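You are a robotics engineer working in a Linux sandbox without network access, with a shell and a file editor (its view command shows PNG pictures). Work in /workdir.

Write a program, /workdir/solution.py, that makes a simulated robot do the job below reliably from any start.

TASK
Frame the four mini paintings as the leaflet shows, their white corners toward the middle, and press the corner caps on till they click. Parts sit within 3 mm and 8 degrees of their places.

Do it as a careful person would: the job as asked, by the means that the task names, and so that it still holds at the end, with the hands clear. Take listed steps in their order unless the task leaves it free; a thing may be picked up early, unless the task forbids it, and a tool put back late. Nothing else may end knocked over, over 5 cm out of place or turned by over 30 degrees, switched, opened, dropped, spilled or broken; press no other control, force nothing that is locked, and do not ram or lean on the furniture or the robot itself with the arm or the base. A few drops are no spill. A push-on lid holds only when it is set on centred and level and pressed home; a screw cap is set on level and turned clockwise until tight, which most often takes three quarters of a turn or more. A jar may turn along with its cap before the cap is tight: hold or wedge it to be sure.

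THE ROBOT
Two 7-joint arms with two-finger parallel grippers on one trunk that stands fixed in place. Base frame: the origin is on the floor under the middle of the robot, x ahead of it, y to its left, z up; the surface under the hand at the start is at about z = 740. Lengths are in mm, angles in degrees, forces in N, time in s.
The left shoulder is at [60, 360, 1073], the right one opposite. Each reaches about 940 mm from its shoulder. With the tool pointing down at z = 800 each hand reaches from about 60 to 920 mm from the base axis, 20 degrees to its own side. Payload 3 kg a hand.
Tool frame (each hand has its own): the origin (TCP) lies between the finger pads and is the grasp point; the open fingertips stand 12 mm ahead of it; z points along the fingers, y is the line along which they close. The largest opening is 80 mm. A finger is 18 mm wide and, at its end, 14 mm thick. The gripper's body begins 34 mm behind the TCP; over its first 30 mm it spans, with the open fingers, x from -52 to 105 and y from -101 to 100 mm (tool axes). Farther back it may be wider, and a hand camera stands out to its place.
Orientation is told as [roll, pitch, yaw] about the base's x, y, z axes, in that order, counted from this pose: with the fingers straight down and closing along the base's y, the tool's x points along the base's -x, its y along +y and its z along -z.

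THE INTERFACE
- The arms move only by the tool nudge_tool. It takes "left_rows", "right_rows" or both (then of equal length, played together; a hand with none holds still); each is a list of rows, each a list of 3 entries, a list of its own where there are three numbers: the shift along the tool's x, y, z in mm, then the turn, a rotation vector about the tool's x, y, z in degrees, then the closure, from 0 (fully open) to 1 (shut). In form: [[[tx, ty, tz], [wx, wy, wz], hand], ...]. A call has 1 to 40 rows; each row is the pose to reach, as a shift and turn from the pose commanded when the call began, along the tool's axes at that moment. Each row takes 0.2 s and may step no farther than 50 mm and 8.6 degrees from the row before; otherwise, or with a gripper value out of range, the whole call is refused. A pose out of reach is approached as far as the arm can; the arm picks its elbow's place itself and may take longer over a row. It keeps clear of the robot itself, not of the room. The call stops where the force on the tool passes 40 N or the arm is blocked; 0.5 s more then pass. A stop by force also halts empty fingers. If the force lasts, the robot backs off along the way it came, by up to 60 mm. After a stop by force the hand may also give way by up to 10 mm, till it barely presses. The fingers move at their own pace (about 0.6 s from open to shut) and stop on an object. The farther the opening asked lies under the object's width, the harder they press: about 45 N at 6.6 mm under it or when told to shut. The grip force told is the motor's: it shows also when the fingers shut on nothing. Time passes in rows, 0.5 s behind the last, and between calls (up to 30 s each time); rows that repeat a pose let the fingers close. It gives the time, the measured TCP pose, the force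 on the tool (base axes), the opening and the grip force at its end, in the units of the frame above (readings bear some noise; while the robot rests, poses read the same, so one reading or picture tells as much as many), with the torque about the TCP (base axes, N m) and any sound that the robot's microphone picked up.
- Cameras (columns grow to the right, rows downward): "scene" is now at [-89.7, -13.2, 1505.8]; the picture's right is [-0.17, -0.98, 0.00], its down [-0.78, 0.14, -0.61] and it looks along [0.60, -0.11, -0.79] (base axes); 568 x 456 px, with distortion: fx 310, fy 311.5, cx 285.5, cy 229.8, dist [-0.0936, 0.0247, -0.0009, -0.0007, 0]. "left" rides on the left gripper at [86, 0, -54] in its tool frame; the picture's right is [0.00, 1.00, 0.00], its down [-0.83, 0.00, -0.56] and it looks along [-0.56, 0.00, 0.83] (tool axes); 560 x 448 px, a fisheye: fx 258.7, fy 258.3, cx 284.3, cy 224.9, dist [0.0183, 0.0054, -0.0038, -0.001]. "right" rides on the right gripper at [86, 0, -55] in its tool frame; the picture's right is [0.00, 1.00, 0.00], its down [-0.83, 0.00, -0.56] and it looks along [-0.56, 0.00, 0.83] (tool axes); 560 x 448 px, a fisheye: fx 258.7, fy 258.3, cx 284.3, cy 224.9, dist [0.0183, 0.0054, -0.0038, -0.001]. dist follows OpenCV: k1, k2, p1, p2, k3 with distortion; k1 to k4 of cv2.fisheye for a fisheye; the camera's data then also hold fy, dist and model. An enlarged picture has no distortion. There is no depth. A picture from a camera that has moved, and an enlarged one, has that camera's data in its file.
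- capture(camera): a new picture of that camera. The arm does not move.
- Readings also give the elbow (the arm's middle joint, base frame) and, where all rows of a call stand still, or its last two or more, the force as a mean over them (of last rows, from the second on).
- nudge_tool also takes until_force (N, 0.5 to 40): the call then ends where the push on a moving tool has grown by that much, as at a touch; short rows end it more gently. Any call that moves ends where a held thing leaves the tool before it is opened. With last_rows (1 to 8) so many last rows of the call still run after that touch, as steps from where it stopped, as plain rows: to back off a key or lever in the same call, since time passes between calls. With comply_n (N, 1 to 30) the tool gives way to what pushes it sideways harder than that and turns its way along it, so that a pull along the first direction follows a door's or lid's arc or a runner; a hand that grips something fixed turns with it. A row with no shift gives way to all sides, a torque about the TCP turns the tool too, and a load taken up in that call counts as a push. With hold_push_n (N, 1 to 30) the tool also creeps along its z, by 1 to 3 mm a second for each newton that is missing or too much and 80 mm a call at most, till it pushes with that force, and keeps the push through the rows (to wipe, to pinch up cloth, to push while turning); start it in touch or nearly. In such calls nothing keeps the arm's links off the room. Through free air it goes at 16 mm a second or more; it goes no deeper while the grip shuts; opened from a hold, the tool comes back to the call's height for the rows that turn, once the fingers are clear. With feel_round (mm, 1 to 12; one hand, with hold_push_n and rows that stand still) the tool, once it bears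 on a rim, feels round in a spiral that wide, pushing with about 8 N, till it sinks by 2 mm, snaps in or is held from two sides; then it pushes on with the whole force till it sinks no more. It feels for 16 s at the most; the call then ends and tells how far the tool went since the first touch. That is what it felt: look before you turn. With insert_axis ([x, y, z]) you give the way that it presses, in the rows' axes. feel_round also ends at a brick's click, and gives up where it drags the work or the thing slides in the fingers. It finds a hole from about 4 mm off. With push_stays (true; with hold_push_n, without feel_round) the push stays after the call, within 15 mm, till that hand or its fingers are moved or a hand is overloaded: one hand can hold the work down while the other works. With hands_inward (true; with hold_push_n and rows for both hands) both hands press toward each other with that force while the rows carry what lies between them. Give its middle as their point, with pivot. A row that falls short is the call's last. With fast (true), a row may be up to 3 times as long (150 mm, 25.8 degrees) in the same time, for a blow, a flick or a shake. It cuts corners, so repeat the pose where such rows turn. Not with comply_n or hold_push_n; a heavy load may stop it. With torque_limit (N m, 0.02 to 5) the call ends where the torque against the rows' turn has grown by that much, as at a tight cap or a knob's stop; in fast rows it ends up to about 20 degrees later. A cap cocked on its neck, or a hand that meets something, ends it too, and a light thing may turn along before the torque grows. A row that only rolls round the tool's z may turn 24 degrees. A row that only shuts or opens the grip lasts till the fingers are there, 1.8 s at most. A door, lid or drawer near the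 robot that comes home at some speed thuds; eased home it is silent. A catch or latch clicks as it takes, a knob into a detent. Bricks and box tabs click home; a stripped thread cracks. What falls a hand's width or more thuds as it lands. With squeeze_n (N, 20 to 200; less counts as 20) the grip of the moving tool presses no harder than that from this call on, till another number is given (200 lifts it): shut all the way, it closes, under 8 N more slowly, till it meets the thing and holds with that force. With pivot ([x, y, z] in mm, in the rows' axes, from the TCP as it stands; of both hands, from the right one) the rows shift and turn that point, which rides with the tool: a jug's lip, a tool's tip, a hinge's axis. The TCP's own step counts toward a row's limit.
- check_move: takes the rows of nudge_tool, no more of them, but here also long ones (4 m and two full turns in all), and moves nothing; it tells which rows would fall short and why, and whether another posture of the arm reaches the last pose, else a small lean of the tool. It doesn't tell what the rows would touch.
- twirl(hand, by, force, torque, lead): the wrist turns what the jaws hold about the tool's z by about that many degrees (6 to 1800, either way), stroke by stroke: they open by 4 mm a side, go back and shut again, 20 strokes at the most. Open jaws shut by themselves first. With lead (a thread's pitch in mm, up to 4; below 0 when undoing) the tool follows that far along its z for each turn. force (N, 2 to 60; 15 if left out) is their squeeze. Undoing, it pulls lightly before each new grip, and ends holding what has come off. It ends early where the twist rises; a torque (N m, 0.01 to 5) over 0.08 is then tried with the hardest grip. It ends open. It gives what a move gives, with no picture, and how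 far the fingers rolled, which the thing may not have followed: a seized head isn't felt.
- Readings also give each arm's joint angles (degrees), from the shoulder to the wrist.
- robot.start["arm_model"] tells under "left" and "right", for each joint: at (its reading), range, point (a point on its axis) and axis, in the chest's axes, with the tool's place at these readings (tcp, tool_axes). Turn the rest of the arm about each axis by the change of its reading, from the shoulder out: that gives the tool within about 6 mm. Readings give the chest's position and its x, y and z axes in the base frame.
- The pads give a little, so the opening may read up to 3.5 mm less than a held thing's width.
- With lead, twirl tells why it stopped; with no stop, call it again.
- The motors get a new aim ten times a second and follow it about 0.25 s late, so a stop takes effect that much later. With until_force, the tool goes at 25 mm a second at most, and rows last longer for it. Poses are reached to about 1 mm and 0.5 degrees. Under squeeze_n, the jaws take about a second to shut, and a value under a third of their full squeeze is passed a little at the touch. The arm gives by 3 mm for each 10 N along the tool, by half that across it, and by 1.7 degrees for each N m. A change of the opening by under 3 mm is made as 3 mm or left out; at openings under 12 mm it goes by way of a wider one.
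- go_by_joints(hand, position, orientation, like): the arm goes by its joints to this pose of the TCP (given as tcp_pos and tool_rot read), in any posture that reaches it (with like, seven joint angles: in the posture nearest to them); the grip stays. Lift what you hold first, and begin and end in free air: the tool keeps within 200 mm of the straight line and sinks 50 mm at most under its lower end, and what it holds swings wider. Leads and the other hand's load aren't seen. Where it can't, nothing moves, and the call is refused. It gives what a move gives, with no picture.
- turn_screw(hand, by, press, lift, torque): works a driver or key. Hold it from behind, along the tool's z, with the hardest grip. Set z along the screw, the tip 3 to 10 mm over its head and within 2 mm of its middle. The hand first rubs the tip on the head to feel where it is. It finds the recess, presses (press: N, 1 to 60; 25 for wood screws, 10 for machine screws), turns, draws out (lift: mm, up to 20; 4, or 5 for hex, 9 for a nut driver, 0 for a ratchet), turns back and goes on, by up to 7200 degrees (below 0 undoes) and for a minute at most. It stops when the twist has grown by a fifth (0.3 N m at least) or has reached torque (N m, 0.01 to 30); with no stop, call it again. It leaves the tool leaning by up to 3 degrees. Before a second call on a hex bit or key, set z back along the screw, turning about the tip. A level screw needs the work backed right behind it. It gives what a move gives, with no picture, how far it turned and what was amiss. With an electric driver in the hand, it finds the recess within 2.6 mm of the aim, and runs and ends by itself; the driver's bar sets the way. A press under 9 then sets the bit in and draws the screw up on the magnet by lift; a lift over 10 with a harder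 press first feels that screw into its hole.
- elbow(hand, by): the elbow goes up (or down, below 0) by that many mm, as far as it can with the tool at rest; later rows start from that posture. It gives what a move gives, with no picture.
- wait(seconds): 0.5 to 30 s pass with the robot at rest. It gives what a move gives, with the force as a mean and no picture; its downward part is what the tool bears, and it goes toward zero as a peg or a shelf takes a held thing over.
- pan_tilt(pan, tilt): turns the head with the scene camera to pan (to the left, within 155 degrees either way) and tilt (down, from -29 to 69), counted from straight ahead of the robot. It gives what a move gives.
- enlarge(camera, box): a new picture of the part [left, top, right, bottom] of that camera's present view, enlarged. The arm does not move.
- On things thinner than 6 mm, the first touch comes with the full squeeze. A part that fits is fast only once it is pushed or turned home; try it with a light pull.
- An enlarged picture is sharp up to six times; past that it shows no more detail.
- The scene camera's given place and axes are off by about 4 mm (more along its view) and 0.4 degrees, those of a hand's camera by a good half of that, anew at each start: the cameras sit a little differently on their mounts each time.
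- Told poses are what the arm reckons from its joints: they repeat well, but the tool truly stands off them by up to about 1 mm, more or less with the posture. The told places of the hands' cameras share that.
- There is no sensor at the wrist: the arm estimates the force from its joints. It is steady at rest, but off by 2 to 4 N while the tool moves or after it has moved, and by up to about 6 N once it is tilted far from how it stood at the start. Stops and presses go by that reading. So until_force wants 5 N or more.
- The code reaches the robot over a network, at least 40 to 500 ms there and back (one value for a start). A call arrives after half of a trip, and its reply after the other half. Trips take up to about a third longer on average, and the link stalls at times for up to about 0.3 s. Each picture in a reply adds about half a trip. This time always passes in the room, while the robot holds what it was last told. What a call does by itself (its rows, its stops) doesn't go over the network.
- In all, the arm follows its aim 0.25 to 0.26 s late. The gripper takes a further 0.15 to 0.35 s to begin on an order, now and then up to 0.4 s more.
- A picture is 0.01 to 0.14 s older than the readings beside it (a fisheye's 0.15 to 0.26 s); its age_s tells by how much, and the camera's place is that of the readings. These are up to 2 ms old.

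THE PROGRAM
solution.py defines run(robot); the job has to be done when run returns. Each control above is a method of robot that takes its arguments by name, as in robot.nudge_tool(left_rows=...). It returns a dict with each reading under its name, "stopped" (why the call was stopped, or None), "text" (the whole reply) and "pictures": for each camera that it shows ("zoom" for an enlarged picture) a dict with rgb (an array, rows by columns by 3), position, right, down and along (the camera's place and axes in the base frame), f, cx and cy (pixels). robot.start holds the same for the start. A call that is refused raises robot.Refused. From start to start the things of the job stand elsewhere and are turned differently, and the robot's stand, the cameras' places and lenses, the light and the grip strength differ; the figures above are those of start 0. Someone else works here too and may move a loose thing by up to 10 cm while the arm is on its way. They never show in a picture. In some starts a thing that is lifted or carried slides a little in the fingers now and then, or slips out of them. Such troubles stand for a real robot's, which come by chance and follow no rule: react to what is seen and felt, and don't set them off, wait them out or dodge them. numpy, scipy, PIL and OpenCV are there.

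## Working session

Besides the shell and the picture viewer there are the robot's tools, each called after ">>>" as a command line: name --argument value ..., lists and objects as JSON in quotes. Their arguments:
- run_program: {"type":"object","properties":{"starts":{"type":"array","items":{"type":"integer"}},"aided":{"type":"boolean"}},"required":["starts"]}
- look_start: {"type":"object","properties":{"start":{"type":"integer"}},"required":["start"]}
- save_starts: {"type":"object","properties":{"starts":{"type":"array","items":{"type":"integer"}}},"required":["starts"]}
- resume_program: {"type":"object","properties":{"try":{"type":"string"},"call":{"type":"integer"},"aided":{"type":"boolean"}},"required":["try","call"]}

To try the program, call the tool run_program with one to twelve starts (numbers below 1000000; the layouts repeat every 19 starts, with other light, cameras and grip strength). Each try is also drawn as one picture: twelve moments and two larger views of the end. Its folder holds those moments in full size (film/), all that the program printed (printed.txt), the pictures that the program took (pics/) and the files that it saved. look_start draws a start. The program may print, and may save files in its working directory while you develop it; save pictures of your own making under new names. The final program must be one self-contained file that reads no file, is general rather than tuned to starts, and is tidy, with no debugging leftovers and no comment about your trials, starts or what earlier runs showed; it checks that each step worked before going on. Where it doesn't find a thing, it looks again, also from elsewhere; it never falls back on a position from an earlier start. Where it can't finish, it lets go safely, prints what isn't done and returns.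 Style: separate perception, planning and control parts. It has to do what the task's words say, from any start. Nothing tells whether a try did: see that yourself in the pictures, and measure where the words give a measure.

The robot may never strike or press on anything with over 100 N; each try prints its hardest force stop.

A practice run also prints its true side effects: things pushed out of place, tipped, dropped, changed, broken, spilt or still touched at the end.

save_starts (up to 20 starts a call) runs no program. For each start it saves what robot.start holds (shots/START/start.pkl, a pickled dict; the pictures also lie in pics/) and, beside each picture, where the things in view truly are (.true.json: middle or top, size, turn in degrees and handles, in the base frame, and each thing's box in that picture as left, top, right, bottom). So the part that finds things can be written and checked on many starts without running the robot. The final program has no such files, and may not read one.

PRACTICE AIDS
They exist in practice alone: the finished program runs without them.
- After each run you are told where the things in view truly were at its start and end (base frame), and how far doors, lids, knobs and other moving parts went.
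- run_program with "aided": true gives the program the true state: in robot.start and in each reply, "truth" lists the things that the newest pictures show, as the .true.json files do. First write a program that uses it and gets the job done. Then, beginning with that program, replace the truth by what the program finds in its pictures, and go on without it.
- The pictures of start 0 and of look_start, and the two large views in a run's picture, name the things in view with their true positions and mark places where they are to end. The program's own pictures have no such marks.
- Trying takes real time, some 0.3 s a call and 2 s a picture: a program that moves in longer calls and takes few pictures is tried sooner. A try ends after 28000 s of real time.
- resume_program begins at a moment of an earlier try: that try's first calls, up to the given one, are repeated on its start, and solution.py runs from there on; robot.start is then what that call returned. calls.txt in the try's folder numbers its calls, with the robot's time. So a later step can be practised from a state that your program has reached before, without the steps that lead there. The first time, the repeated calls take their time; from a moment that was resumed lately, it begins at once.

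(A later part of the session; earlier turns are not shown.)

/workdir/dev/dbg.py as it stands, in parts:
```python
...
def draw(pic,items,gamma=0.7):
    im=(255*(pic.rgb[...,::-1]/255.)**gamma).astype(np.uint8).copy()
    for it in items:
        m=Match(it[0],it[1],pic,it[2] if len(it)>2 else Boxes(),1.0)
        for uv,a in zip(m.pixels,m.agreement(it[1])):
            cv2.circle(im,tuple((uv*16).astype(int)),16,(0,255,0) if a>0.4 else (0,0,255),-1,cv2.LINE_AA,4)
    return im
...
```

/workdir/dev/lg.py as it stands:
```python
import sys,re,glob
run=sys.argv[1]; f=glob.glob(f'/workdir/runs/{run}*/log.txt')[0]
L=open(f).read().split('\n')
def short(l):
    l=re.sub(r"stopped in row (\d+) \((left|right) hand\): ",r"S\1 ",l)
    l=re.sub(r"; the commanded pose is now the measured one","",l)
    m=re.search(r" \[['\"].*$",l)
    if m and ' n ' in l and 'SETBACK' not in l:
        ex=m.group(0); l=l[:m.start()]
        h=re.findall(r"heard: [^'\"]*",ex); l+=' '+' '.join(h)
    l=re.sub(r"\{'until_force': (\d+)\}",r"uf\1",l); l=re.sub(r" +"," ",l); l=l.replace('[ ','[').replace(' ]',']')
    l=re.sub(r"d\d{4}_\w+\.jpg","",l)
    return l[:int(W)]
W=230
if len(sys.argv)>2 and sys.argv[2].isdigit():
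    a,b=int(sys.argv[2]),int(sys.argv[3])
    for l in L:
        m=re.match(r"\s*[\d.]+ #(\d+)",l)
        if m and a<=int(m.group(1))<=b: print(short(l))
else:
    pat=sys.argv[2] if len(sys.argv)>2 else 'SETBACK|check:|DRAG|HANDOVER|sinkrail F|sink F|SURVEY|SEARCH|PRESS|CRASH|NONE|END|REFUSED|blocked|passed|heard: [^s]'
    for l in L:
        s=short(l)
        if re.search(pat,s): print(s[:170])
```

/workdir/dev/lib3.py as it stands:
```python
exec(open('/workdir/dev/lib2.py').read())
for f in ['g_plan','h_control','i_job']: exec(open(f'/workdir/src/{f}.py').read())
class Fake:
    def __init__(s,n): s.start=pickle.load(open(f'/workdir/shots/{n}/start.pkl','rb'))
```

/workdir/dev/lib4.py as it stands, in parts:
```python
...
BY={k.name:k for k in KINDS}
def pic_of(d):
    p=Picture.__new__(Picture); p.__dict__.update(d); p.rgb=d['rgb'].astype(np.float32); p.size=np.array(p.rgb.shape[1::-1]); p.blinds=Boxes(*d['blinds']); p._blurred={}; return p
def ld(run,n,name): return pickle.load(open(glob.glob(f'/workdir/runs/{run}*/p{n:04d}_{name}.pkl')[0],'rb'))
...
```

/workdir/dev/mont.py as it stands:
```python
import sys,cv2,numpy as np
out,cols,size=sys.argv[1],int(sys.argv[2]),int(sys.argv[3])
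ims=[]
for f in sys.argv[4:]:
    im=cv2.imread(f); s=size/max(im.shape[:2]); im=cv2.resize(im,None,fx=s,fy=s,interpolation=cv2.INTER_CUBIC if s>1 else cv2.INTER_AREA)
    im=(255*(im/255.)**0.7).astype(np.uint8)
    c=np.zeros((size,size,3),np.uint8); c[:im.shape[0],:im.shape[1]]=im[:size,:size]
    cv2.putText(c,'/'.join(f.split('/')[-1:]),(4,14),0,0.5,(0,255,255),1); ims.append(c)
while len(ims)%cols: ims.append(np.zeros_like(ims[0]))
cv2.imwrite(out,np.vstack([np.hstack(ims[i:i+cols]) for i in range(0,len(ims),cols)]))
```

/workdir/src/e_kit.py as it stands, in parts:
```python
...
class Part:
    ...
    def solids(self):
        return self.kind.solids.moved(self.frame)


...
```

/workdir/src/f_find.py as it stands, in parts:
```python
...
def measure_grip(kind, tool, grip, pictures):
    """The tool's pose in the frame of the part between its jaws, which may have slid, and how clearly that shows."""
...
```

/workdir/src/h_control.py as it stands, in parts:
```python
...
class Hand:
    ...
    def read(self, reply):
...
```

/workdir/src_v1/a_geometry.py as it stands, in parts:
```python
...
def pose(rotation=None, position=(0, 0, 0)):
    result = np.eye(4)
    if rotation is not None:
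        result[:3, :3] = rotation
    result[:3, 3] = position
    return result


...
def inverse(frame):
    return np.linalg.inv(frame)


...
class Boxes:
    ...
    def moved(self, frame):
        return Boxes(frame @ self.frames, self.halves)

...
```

View /workdir/v/m.png

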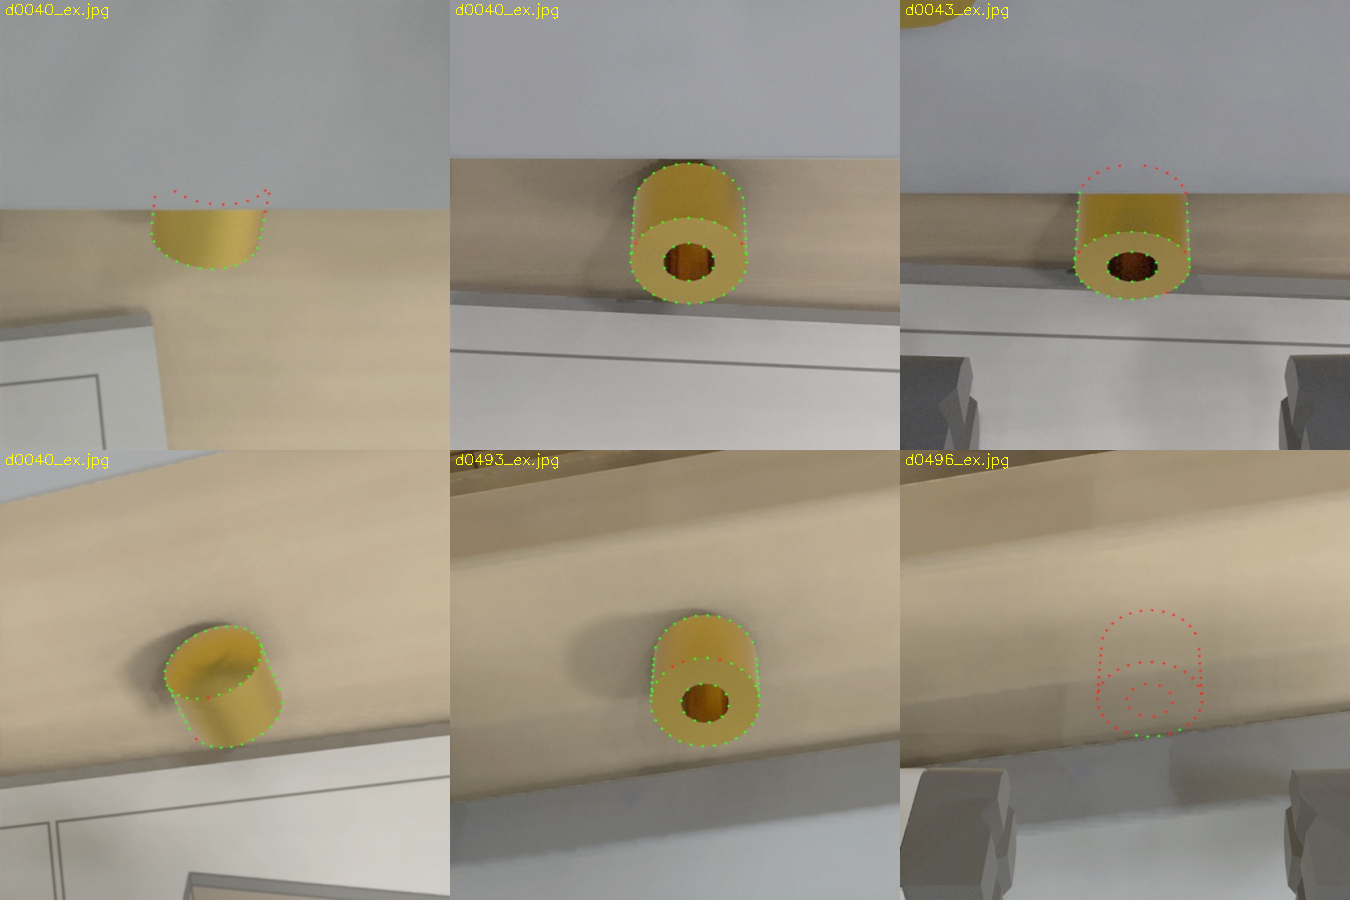

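```bash
cd /workdir; python3 dev/lg.py 009_start14 413 462 | grep -v "anchor" | sed -e 's/ q \[[^]]*\]//' | cut -c1-175; grep "#419 \|#433 " runs/009_start14/log.txt | cut -c160-420
```

```text
 555.5 #414 grip 0.84 slid [-0.9 0. -0.4] [0. 0.8 0.4] | true short rail d[-0.7 -0.1 0.2] y0.0 t1
 555.5 #414 sight board [-1. 0.8 0.2] target [-1.6 0.9 0.6] sup 0.80 
 556.8 #415 r n 2 to [450.3 225.5 810.5] err [0.3 -0.1 -1.2] 0.3 F [-0.5, 2.2, 0.2] gap 17.4 
 557.8 #416 r n 2 to [450.3 225.5 810.5] err [-0.5 0.3 0.9] 0.5 F [-0.7, 0.9, -0.3] gap 17.4 
 558.8 #417 r n 2 to [450.3 225.5 810.5] err [-0.5 0.5 0.6] 0.4 F [-0.6, 0.4, -0.4] gap 17.4 
 560.1 #418 r n 3 to [450.3 225.5 802.] err [0.2 0.8 5.7] 0.2 F [0.0, 0.0, 0.9] gap 17.4 uf7 S3 TOUCH 
 565.9 #419 r n 3 to [450.5 226.3 807.7] err [-0.4 -0.8 -9.9] 3.2 F [-2.4, -1.6, 1.3] gap 17.2 {'hold_push_n': 10, 'feel_round': 3} S3 it sank and bears again, or is held from
 565.9 #419 sink True [-0.2 -0. -4.2]
 567.5 #420 r n 5 to [450.1 229. 797.8] err [0. -1.6 0.1] 0.6 F [-2.6, -5.8, 0.8] gap 17.2 uf6 
 568.6 #421 r n 4 to [450.1 227.4 783.5] err [0. 0.4 14.4] 0.1 F [-2.0, -5.1, 0.0] gap 17.4 uf8 S3 TOUCH 
 572.5 #422 r n 16 to [450.1 228.8 797.9] err [0.1 0.4 -0.1] 0.4 F [-4.2, -10.2, 10.0] gap 17.4 {'hold_push_n': 12} 
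 572.5 #422 sinkrail False [-0.1 3.7 10.3]
 574.1 #423 r n 5 to [450.2 229.2 821.5] err [0.1 -0.6 -7.5] 0.4 F [-1.0, -5.1, -3.5] gap 17.4 
 574.1 #423 SETBACK the arm fell short ['advance', 'deliver', 'fit_in', 'rise', 'go']
 574.9 #424 r n 1 to [450.3 228.6 814.] err [0. 0. 0.] 0.1 F [-0.9, -5.1, -3.3] gap 17.4 
 576.3 #425 r n 4 to [450.3 228.6 845.8] err [0.6 1.4 2.] 0.7 F [-0.3, 0.3, -1.0] gap 17.4 
 576.3 #425 next r c1.3 p3 r0 w18/18 g[-0.6 -0. 9.] fit [0. 104. 21.] y0 t0
 583.3 #427 r n 32 to [449.1 225.3 821.1] err [0.1 0.1 0.3] 0.2 F [-0.6, 1.1, 0.4] gap 17.4 
 584.1 #428 r n 1 to [449.1 225.3 821.1] err [0.1 -0.1 0.2] 0.2 F [-0.5, 1.3, -0.1] gap 17.4 
 584.1 #430 grip 0.85 slid [0.1 -0.1 -0.3] [-0.1 3.1 -0.6] | true short rail d[0.7 0.2 -0.5] y-179.0 t3
 584.1 #430 sight board [-0.2 -2.6 -0.4] target [0.1 -2.8 -0.2] sup 0.64 
 585.4 #431 r n 2 to [448.8 222.7 809.6] err [0.1 0. -0.1] 0.2 F [0.3, 1.8, 1.9] gap 17.4 
 586.9 #432 r n 3 to [448.8 222.7 801.1] err [0.5 0. 3.9] 0.3 F [0.4, 1.3, 3.3] gap 17.4 uf7 S3 TOUCH 
 590.1 #433 r n 3 to [449.3 222.7 805.] err [0.1 1.5 -11.4] 0.4 F [-2.0, 1.2, 2.1] gap 17.2 {'hold_push_n': 10, 'feel_round': 3} S3 it sank and bears again, or is held from tw
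 590.1 #433 sink True [0.6 1.5 -7.5]
 591.8 #434 r n 5 to [449.4 227.7 793.6] err [0. -2.6 -0.1] 0.1 F [-1.4, 1.0, 1.1] gap 17.2 uf6 S5 TOUCH 
 593.0 #435 r n 3 to [449.4 225.1 782.6] err [0.5 0.2 9.2] 0.1 F [-1.1, 0.7, 0.3] gap 17.2 uf8 S3 TOUCH 
 596.8 #436 r n 16 to [449.9 226.3 791.8] err [0.4 -0.8 -5.] 0.4 F [-5.0, -5.3, 10.5] gap 17.2 {'hold_push_n': 12} 
 596.8 #436 sinkrail True [1.5 2.8 0.2]
 599.1 #437 r n 1 to [450.3 225.5 786.8] err [0. -0.1 0.1] 0.0 F [-1.0, -0.1, 0.1] gap 21.1 
 600.9 #438 r n 6 to [450.3 225.5 846.8] err [0.7 0.6 -5.2] 0.5 F [-1.8, -0.1, -1.6] gap 21.1 
 600.9 #438 SETBACK the arm fell short ['advance', 'deliver', 'fit_in', 'rise', 'go']
 601.7 #439 r n 1 to [451. 226.1 841.6] err [0.1 0. -0.2] 0.1 F [-1.8, -0.2, -1.6] gap 21.1 
 601.7 #439 FETCH short rail [1.5 106.6 21.4] y0 t1
 601.7 #439 first r c2.7 p-1 r0 w18/22 g[-26.2 0. 10.] fit [-0. 104. 21.] y0 t0
 602.9 #441 r n 2 to [425.1 225.4 857.8] err [0. 0.2 0.2] 0.2 F [-1.0, 1.7, 0.0] gap 21.1 
 602.9 #443 examine 0.76 [1.5 105.7 21.5] y-0 t1 moved [-0.1 -1. 0.1]  | true short rail d[0.2 0.1 -1.] y180.0 t0
 602.9 #443 first r c2.0 p-0 r0 w18/22 g[-26.2 0. 10.] fit [-0. 104. 21.] y-0 t0
 604.4 #445 r n 2 to [424.9 225.2 815.8] err [-0.2 0.1 -0.] 0.3 F [-0.3, -1.4, -0.1] gap 21.1 
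 604.4 #446 examine 0.76 [1.4 105.6 21.5] y-0 t0 moved [-0.1 -0.1 -0.]  | true short rail d[0.1 -0. -1.] y180.0 t0
 604.4 #446 first r c2.0 p-0 r0 w18/22 g[-26.2 0. 10.] fit [-0. 104. 21.] y-0 t0
 605.7 #447 r n 2 to [424.9 225.2 811.9] err [0. 0.2 -0.1] 0.3 F [-1.1, -0.3, 0.9] gap 21.1 
 607.5 #448 r n 6 to [424.9 225.2 787.9] err [-0.2 -0.4 -0.7] 0.3 F [-1.7, 0.1, 1.1] gap 21.1 uf8 
 608.7 #449 r n 1 to [424.8 225. 787.6] err [-0.1 -0.1 -0.2] 0.2 F [-1.7, -0.1, 0.8] gap 17.4 {'squeeze_n': 45} 
 610.3 #450 r n 5 to [424.8 225. 817.5] err [-0.3 -0.7 0.4] 0.1 F [-0.7, 0.3, -1.9] gap 17.4 
 610.3 #450 next r c0.6 p-0 r0 w18/18 g[-26.4 0. 9.3] fit [-0. 104. 21.] y-0 t0
 611.4 #452 r n 2 to [423.4 223.5 820.8] err [0.2 -0.1 -0.3] 0.3 F [-0.7, 0.4, -0.7] gap 17.4 
 611.4 #454 grip 0.83 slid [-0.2 0. -0.2] [0. 0.3 -0.1] | true short rail d[0.2 -0.5 -0.6] y-180.0 t0
 611.4 #454 sight board [0.2 -0.2 0.4] target [0.7 -0.3 0.8] sup 0.68 
 612.7 #455 r n 2 to [423.8 223.4 810.2] err [0. 0.2 0.1] 0.2 F [-1.1, 1.1, 0.5] gap 17.4 
 613.9 #456 r n 3 to [423.8 223.4 801.7] err [-0.3 0.4 0.2] 0.2 F [-0.9, 0.5, 0.9] gap 17.4 uf7 
 613.9 #456 sink True [-0.3 0.4 0.2]
 615.5 #457 r n 5 to [423.7 227. 801.8] err [0.2 -1.5 -0.5] 0.2 F [-2.3, -3.3, 1.9] gap 17.4 uf6 
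 617.2 #458 r n 5 to [423.9 225.5 783.2] err [0.7 0.3 4.3] 0.1 F [-0.3, -3.5, 2.2] gap 17.4 uf8 S5 TOUCH 
 617.2 #458 sinkrail True [0.8 2.4 0.3]
 618.9 #459 r n 1 to [424.6 225.8 787.5] err [0. -0.1 0.1] 0.1 F [-0.4, 0.9, 1.4] gap 21.3 
 620.6 #460 r n 6 to [424.6 225.8 847.5] err [-0.7 0.9 0.3] 0.1 F [-1.0, 2.3, 0.5] gap 21.3 
 620.6 #462 seated 0.72 [0.3 1.8 0.4] [-1.1 -0.1 0.1]  | true short rail d[-0.3 -1.1 -0.3] y180.0 t0
 620.6 #462 PLACED short rail [-0. 104. 21.] y-0 t0
 620.6 #462 FETCH cap [16.7 -192.5 6.7] y-0 t0
 620.6 #462 first r c1.3 p-0 r0 w15/35 g[-0. 0. 7.7] fit [-84. -104. 39.8] y180 t0
 'feel_round': 3} stopped in row 3 (right hand): it sank and bears again, or is held from two sides ['the right tool went since the first touch: [-0.5, -0.6, -9.4]', 'stopped in row 3 (right hand): it sank and bears again, or is held from two sides; the command

': 3} stopped in row 3 (right hand): it sank and bears again, or is held from two sides ['the right tool went since the first touch: [0.2, 1.3, -11.2]', 'stopped in row 3 (right hand): it sank and bears again, or is held from two sides; the commanded pose is no
```

```bash
cd /workdir; ls runs/009_start14/d04[1-6]*; python3 dev/mont.py v/m.png 3 450 runs/009_start14/d041*_sight.jpg runs/009_start14/d042*_sight.jpg runs/009_start14/d0621_ex.jpg
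```

```text
runs/009_start14/d0414_sight.jpg
runs/009_start14/d0430_sight.jpg
runs/009_start14/d0443_ex.jpg
runs/009_start14/d0446_ex.jpg
runs/009_start14/d0454_sight.jpg
runs/009_start14/d0462_seat.jpg
runs/009_start14/d0466_ex.jpg
runs/009_start14/d0469_ex.jpg[ WARN:0@0.015] global loadsave.cpp:275 findDecoder imread_('runs/009_start14/d042*_sight.jpg'): can't open/read file: check file path/integrity
Traceback (most recent call last):
  File "/workdir/dev/mont.py", line 5, in <module>
    im=cv2.imread(f); s=size/max(im.shape[:2]); im=cv2.resize(im,None,fx=s,fy=s,interpolation=cv2.INTER_CUBIC if s>1 else cv2.INTER_AREA)
                                 ^^^^^^^^
AttributeError: 'NoneType' object has no attribute 'shape'
```

View /workdir/v/m.png

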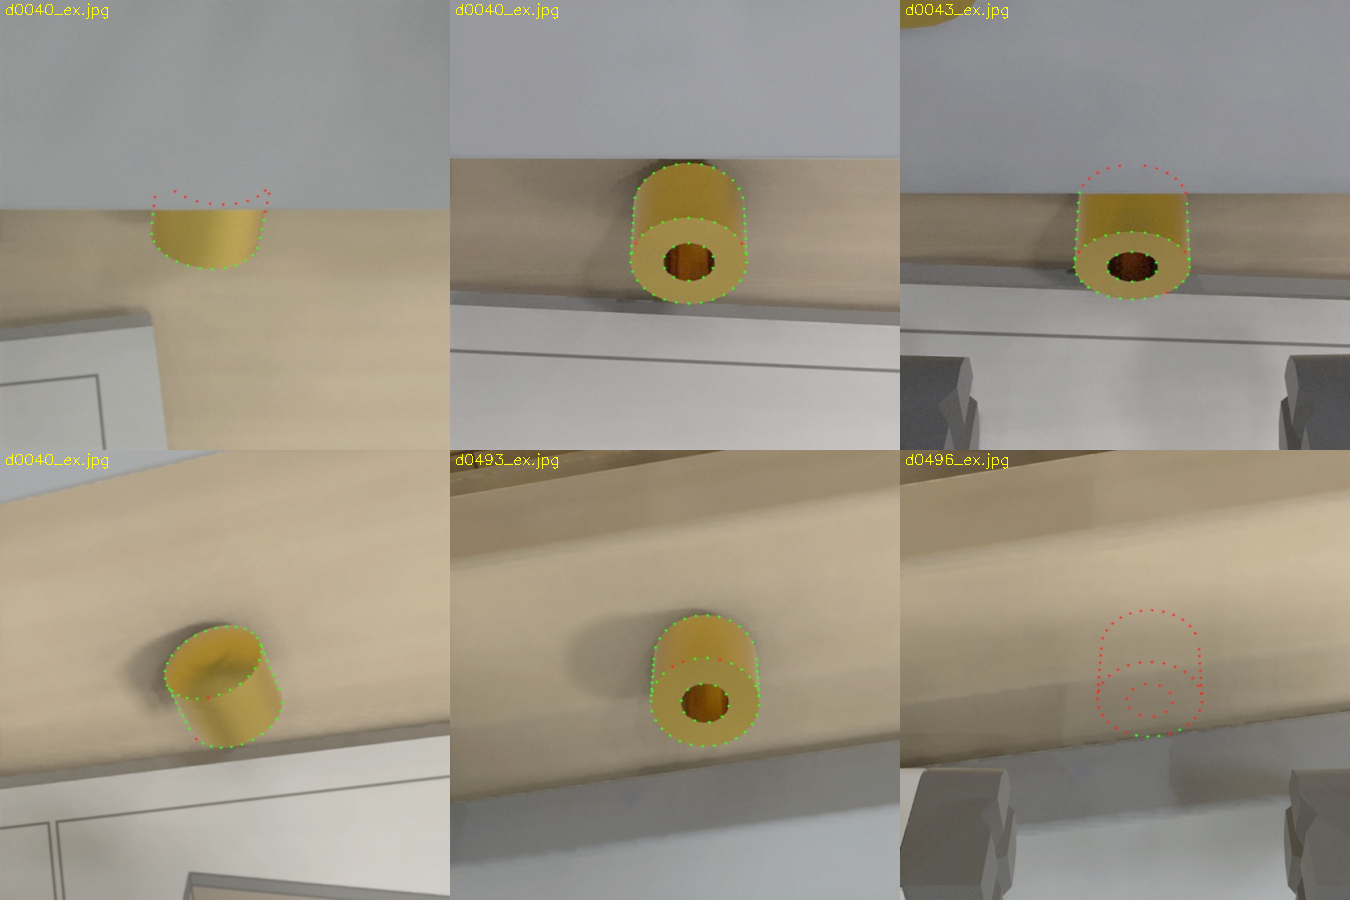

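```bash
cd /workdir; cat > /tmp/t.py <<'EOF'
exec(open('/workdir/dev/lib4.py').read())
ims=[]
for n in (414,430):
    name,tool,grip,pics,board,T=ld('009_start14',n,'grip'); pics=[pic_of(p) for p in pics]; k=BY[name]
    g,s=measure_grip(k,tool,grip,pics); fr=tool@inverse(g)
    true=pose(None,(450,120,758))
    for p in pics:
        im=draw(p,[(BOARD,true,k.solids.moved(fr))]); ims.append(cv2.resize(im,(700,560) if im.shape[0]!=im.shape[1] else (560,560)))
cv2.imwrite('/workdir/v/m.png',np.vstack([np.hstack(ims[:2]),np.hstack(ims[2:])]))
EOF
OMP_NUM_THREADS=1 python3 /tmp/t.py; sed -n '/^class Match/,$p' src/d_picture.py
```

```text
class Match:
    """The visible edge points of a placed shape, each with the picture's edge found within reach (mm) of it."""

    def __init__(self, shape, frame, picture, occluders, reach):
        local, tangents, weights = shape.outline(apply(inverse(frame), picture.eye))
        seen = picture.shows(apply(frame, local), occluders)
        self.picture, self.local, self.weights = picture, local[seen], weights[seen]
        points, tangents = apply(frame, self.local), tangents[seen] @ frame[:3, :3].T
        pixels = picture.project(points)[0]
        along = picture.project(points + tangents)[0] - pixels
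        self.across = unit(along)[:, ::-1] * (1, -1)
        sideways = picture.project(points + unit(np.cross(tangents, points - picture.eye)))[0] - pixels
        self.scale = np.abs(np.sum(sideways * self.across, axis=1)) + 1e-6
        self.pixels = self.found = pixels
        self.strength = np.zeros(len(points))
        if len(points):
            self._search(unit(along), max(2.0, reach * np.median(self.scale)))

    def _search(self, along, reach):
        step = 1 if reach < 14 else 2 if reach < 28 else 4
        offsets = np.arange(-(reach // step) - 2, reach // step + 3) * step
        line = self.pixels[:, None] + offsets[:, None] * self.across[:, None]
        length = max(1.5 * step, min(4.0, 0.5 * np.median(self.scale)))
        before, middle, after = (self.picture.sample(line + k * length * along[:, None], 0.6 * step)
                                 for k in (-1, 0, 1))
        mean = (before + middle + after) / 3
        slope = np.linalg.norm(mean[:, 2:] - mean[:, :-2], axis=2) / 2
        slant = np.linalg.norm(after - before, axis=2)[:, 1:-1] / (2 * length / step)
        left, peak, right = slope[:, :-2], slope[:, 1:-1], slope[:, 2:]
        strength = Picture.edge_strength(slope, slant, mean[:, 1:-1])[:, 1:-1] * ((peak >= left) & (peak > right))
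        pick = np.arange(len(line)), np.argmax(strength * np.exp(-1.2 * (offsets[2:-2] / reach) ** 2), axis=1)
        fine = (left - right)[pick] / np.minimum(2 * (left - 2 * peak + right)[pick], -1e-6)
        self.found = self.pixels + (offsets[2:-2][pick[1]] + step * np.clip(fine, -0.5, 0.5))[:, None] * self.across
        self.strength = strength[pick]

    def misses(self, frame):
        """How far (mm) each point lies off its edge when the shape is at frame."""
        pixels = self.picture.project(apply(frame, self.local))[0]
        return np.sum((pixels - self.found) * self.across, axis=1) / self.scale

    def agreement(self, frame):
        """For each point, from 0 to 1, how well an edge bears it out."""
        return self.strength * np.exp(-0.5 * (self.misses(frame) / (0.3 + 0.6 / self.scale)) ** 2)


def fit_terms(terms, spread, reaches):
    """Least squares for parameters that are zero give or take spread.

    Each term is (shape, picture, occluders, place), where place(parameters) is the shape's pose.
    """
    spread = np.asarray(spread, float)
    values = np.zeros(len(spread))
    probes = np.diag(np.full(len(spread), 0.02))
    for reach in reaches:
        matches = [Match(shape, place(values), picture, occluders, reach) for shape, picture, occluders, place in terms]

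        def misses(at):
            return np.concatenate([match.misses(term[3](at)) for match, term in zip(matches, terms)])

        noise = np.concatenate([0.15 + 0.5 / match.scale for match in matches])
        trust = np.concatenate([match.strength * match.weights for match in matches]) / noise ** 2
        origin, base = values, misses(values)
        slopes = np.column_stack([(misses(values + probe) - base) / 0.02 for probe in probes])
        for softness in (1.0, 0.6, 0.4, 0.3):
            residual = base + slopes @ (values - origin)
            weight = 0.25 * trust / (1 + (residual / np.maximum(softness * reach, noise)) ** 2) ** 2
            normal = slopes.T @ (slopes * weight[:, None]) + np.diag(spread ** -2)
            values = values - np.linalg.solve(normal, slopes.T @ (weight * residual) + values / spread ** 2)
    return values


def nudged(frame, values, basis=np.eye(3)):
    """The pose shifted and turned about its own origin by six values along the axes of basis."""
    return pose(rot(basis @ values[3:6]) @ frame[:3, :3], frame[:3, 3] + basis @ values[:3])


def fit(shape, frame, pictures, spread, reaches, occluders=Boxes(), basis=np.eye(3)):
    """The pose near frame at which the shape's edges lie on those in the pictures."""
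    terms = [(shape, picture, occluders, lambda values: nudged(frame, values, basis)) for picture in pictures]
    return nudged(frame, fit_terms(terms, spread, reaches), basis)


def support(shape, frame, pictures, occluders=Boxes()):
    """The share of the shape's visible edges that the pictures bear out, and how much of them is visible."""
    matches = [Match(shape, frame, picture, occluders, 1.0) for picture in pictures]
    amount = sum(match.weights.sum() for match in matches)
    return sum(match.weights @ match.agreement(frame) for match in matches) / (amount + 3), amount
```

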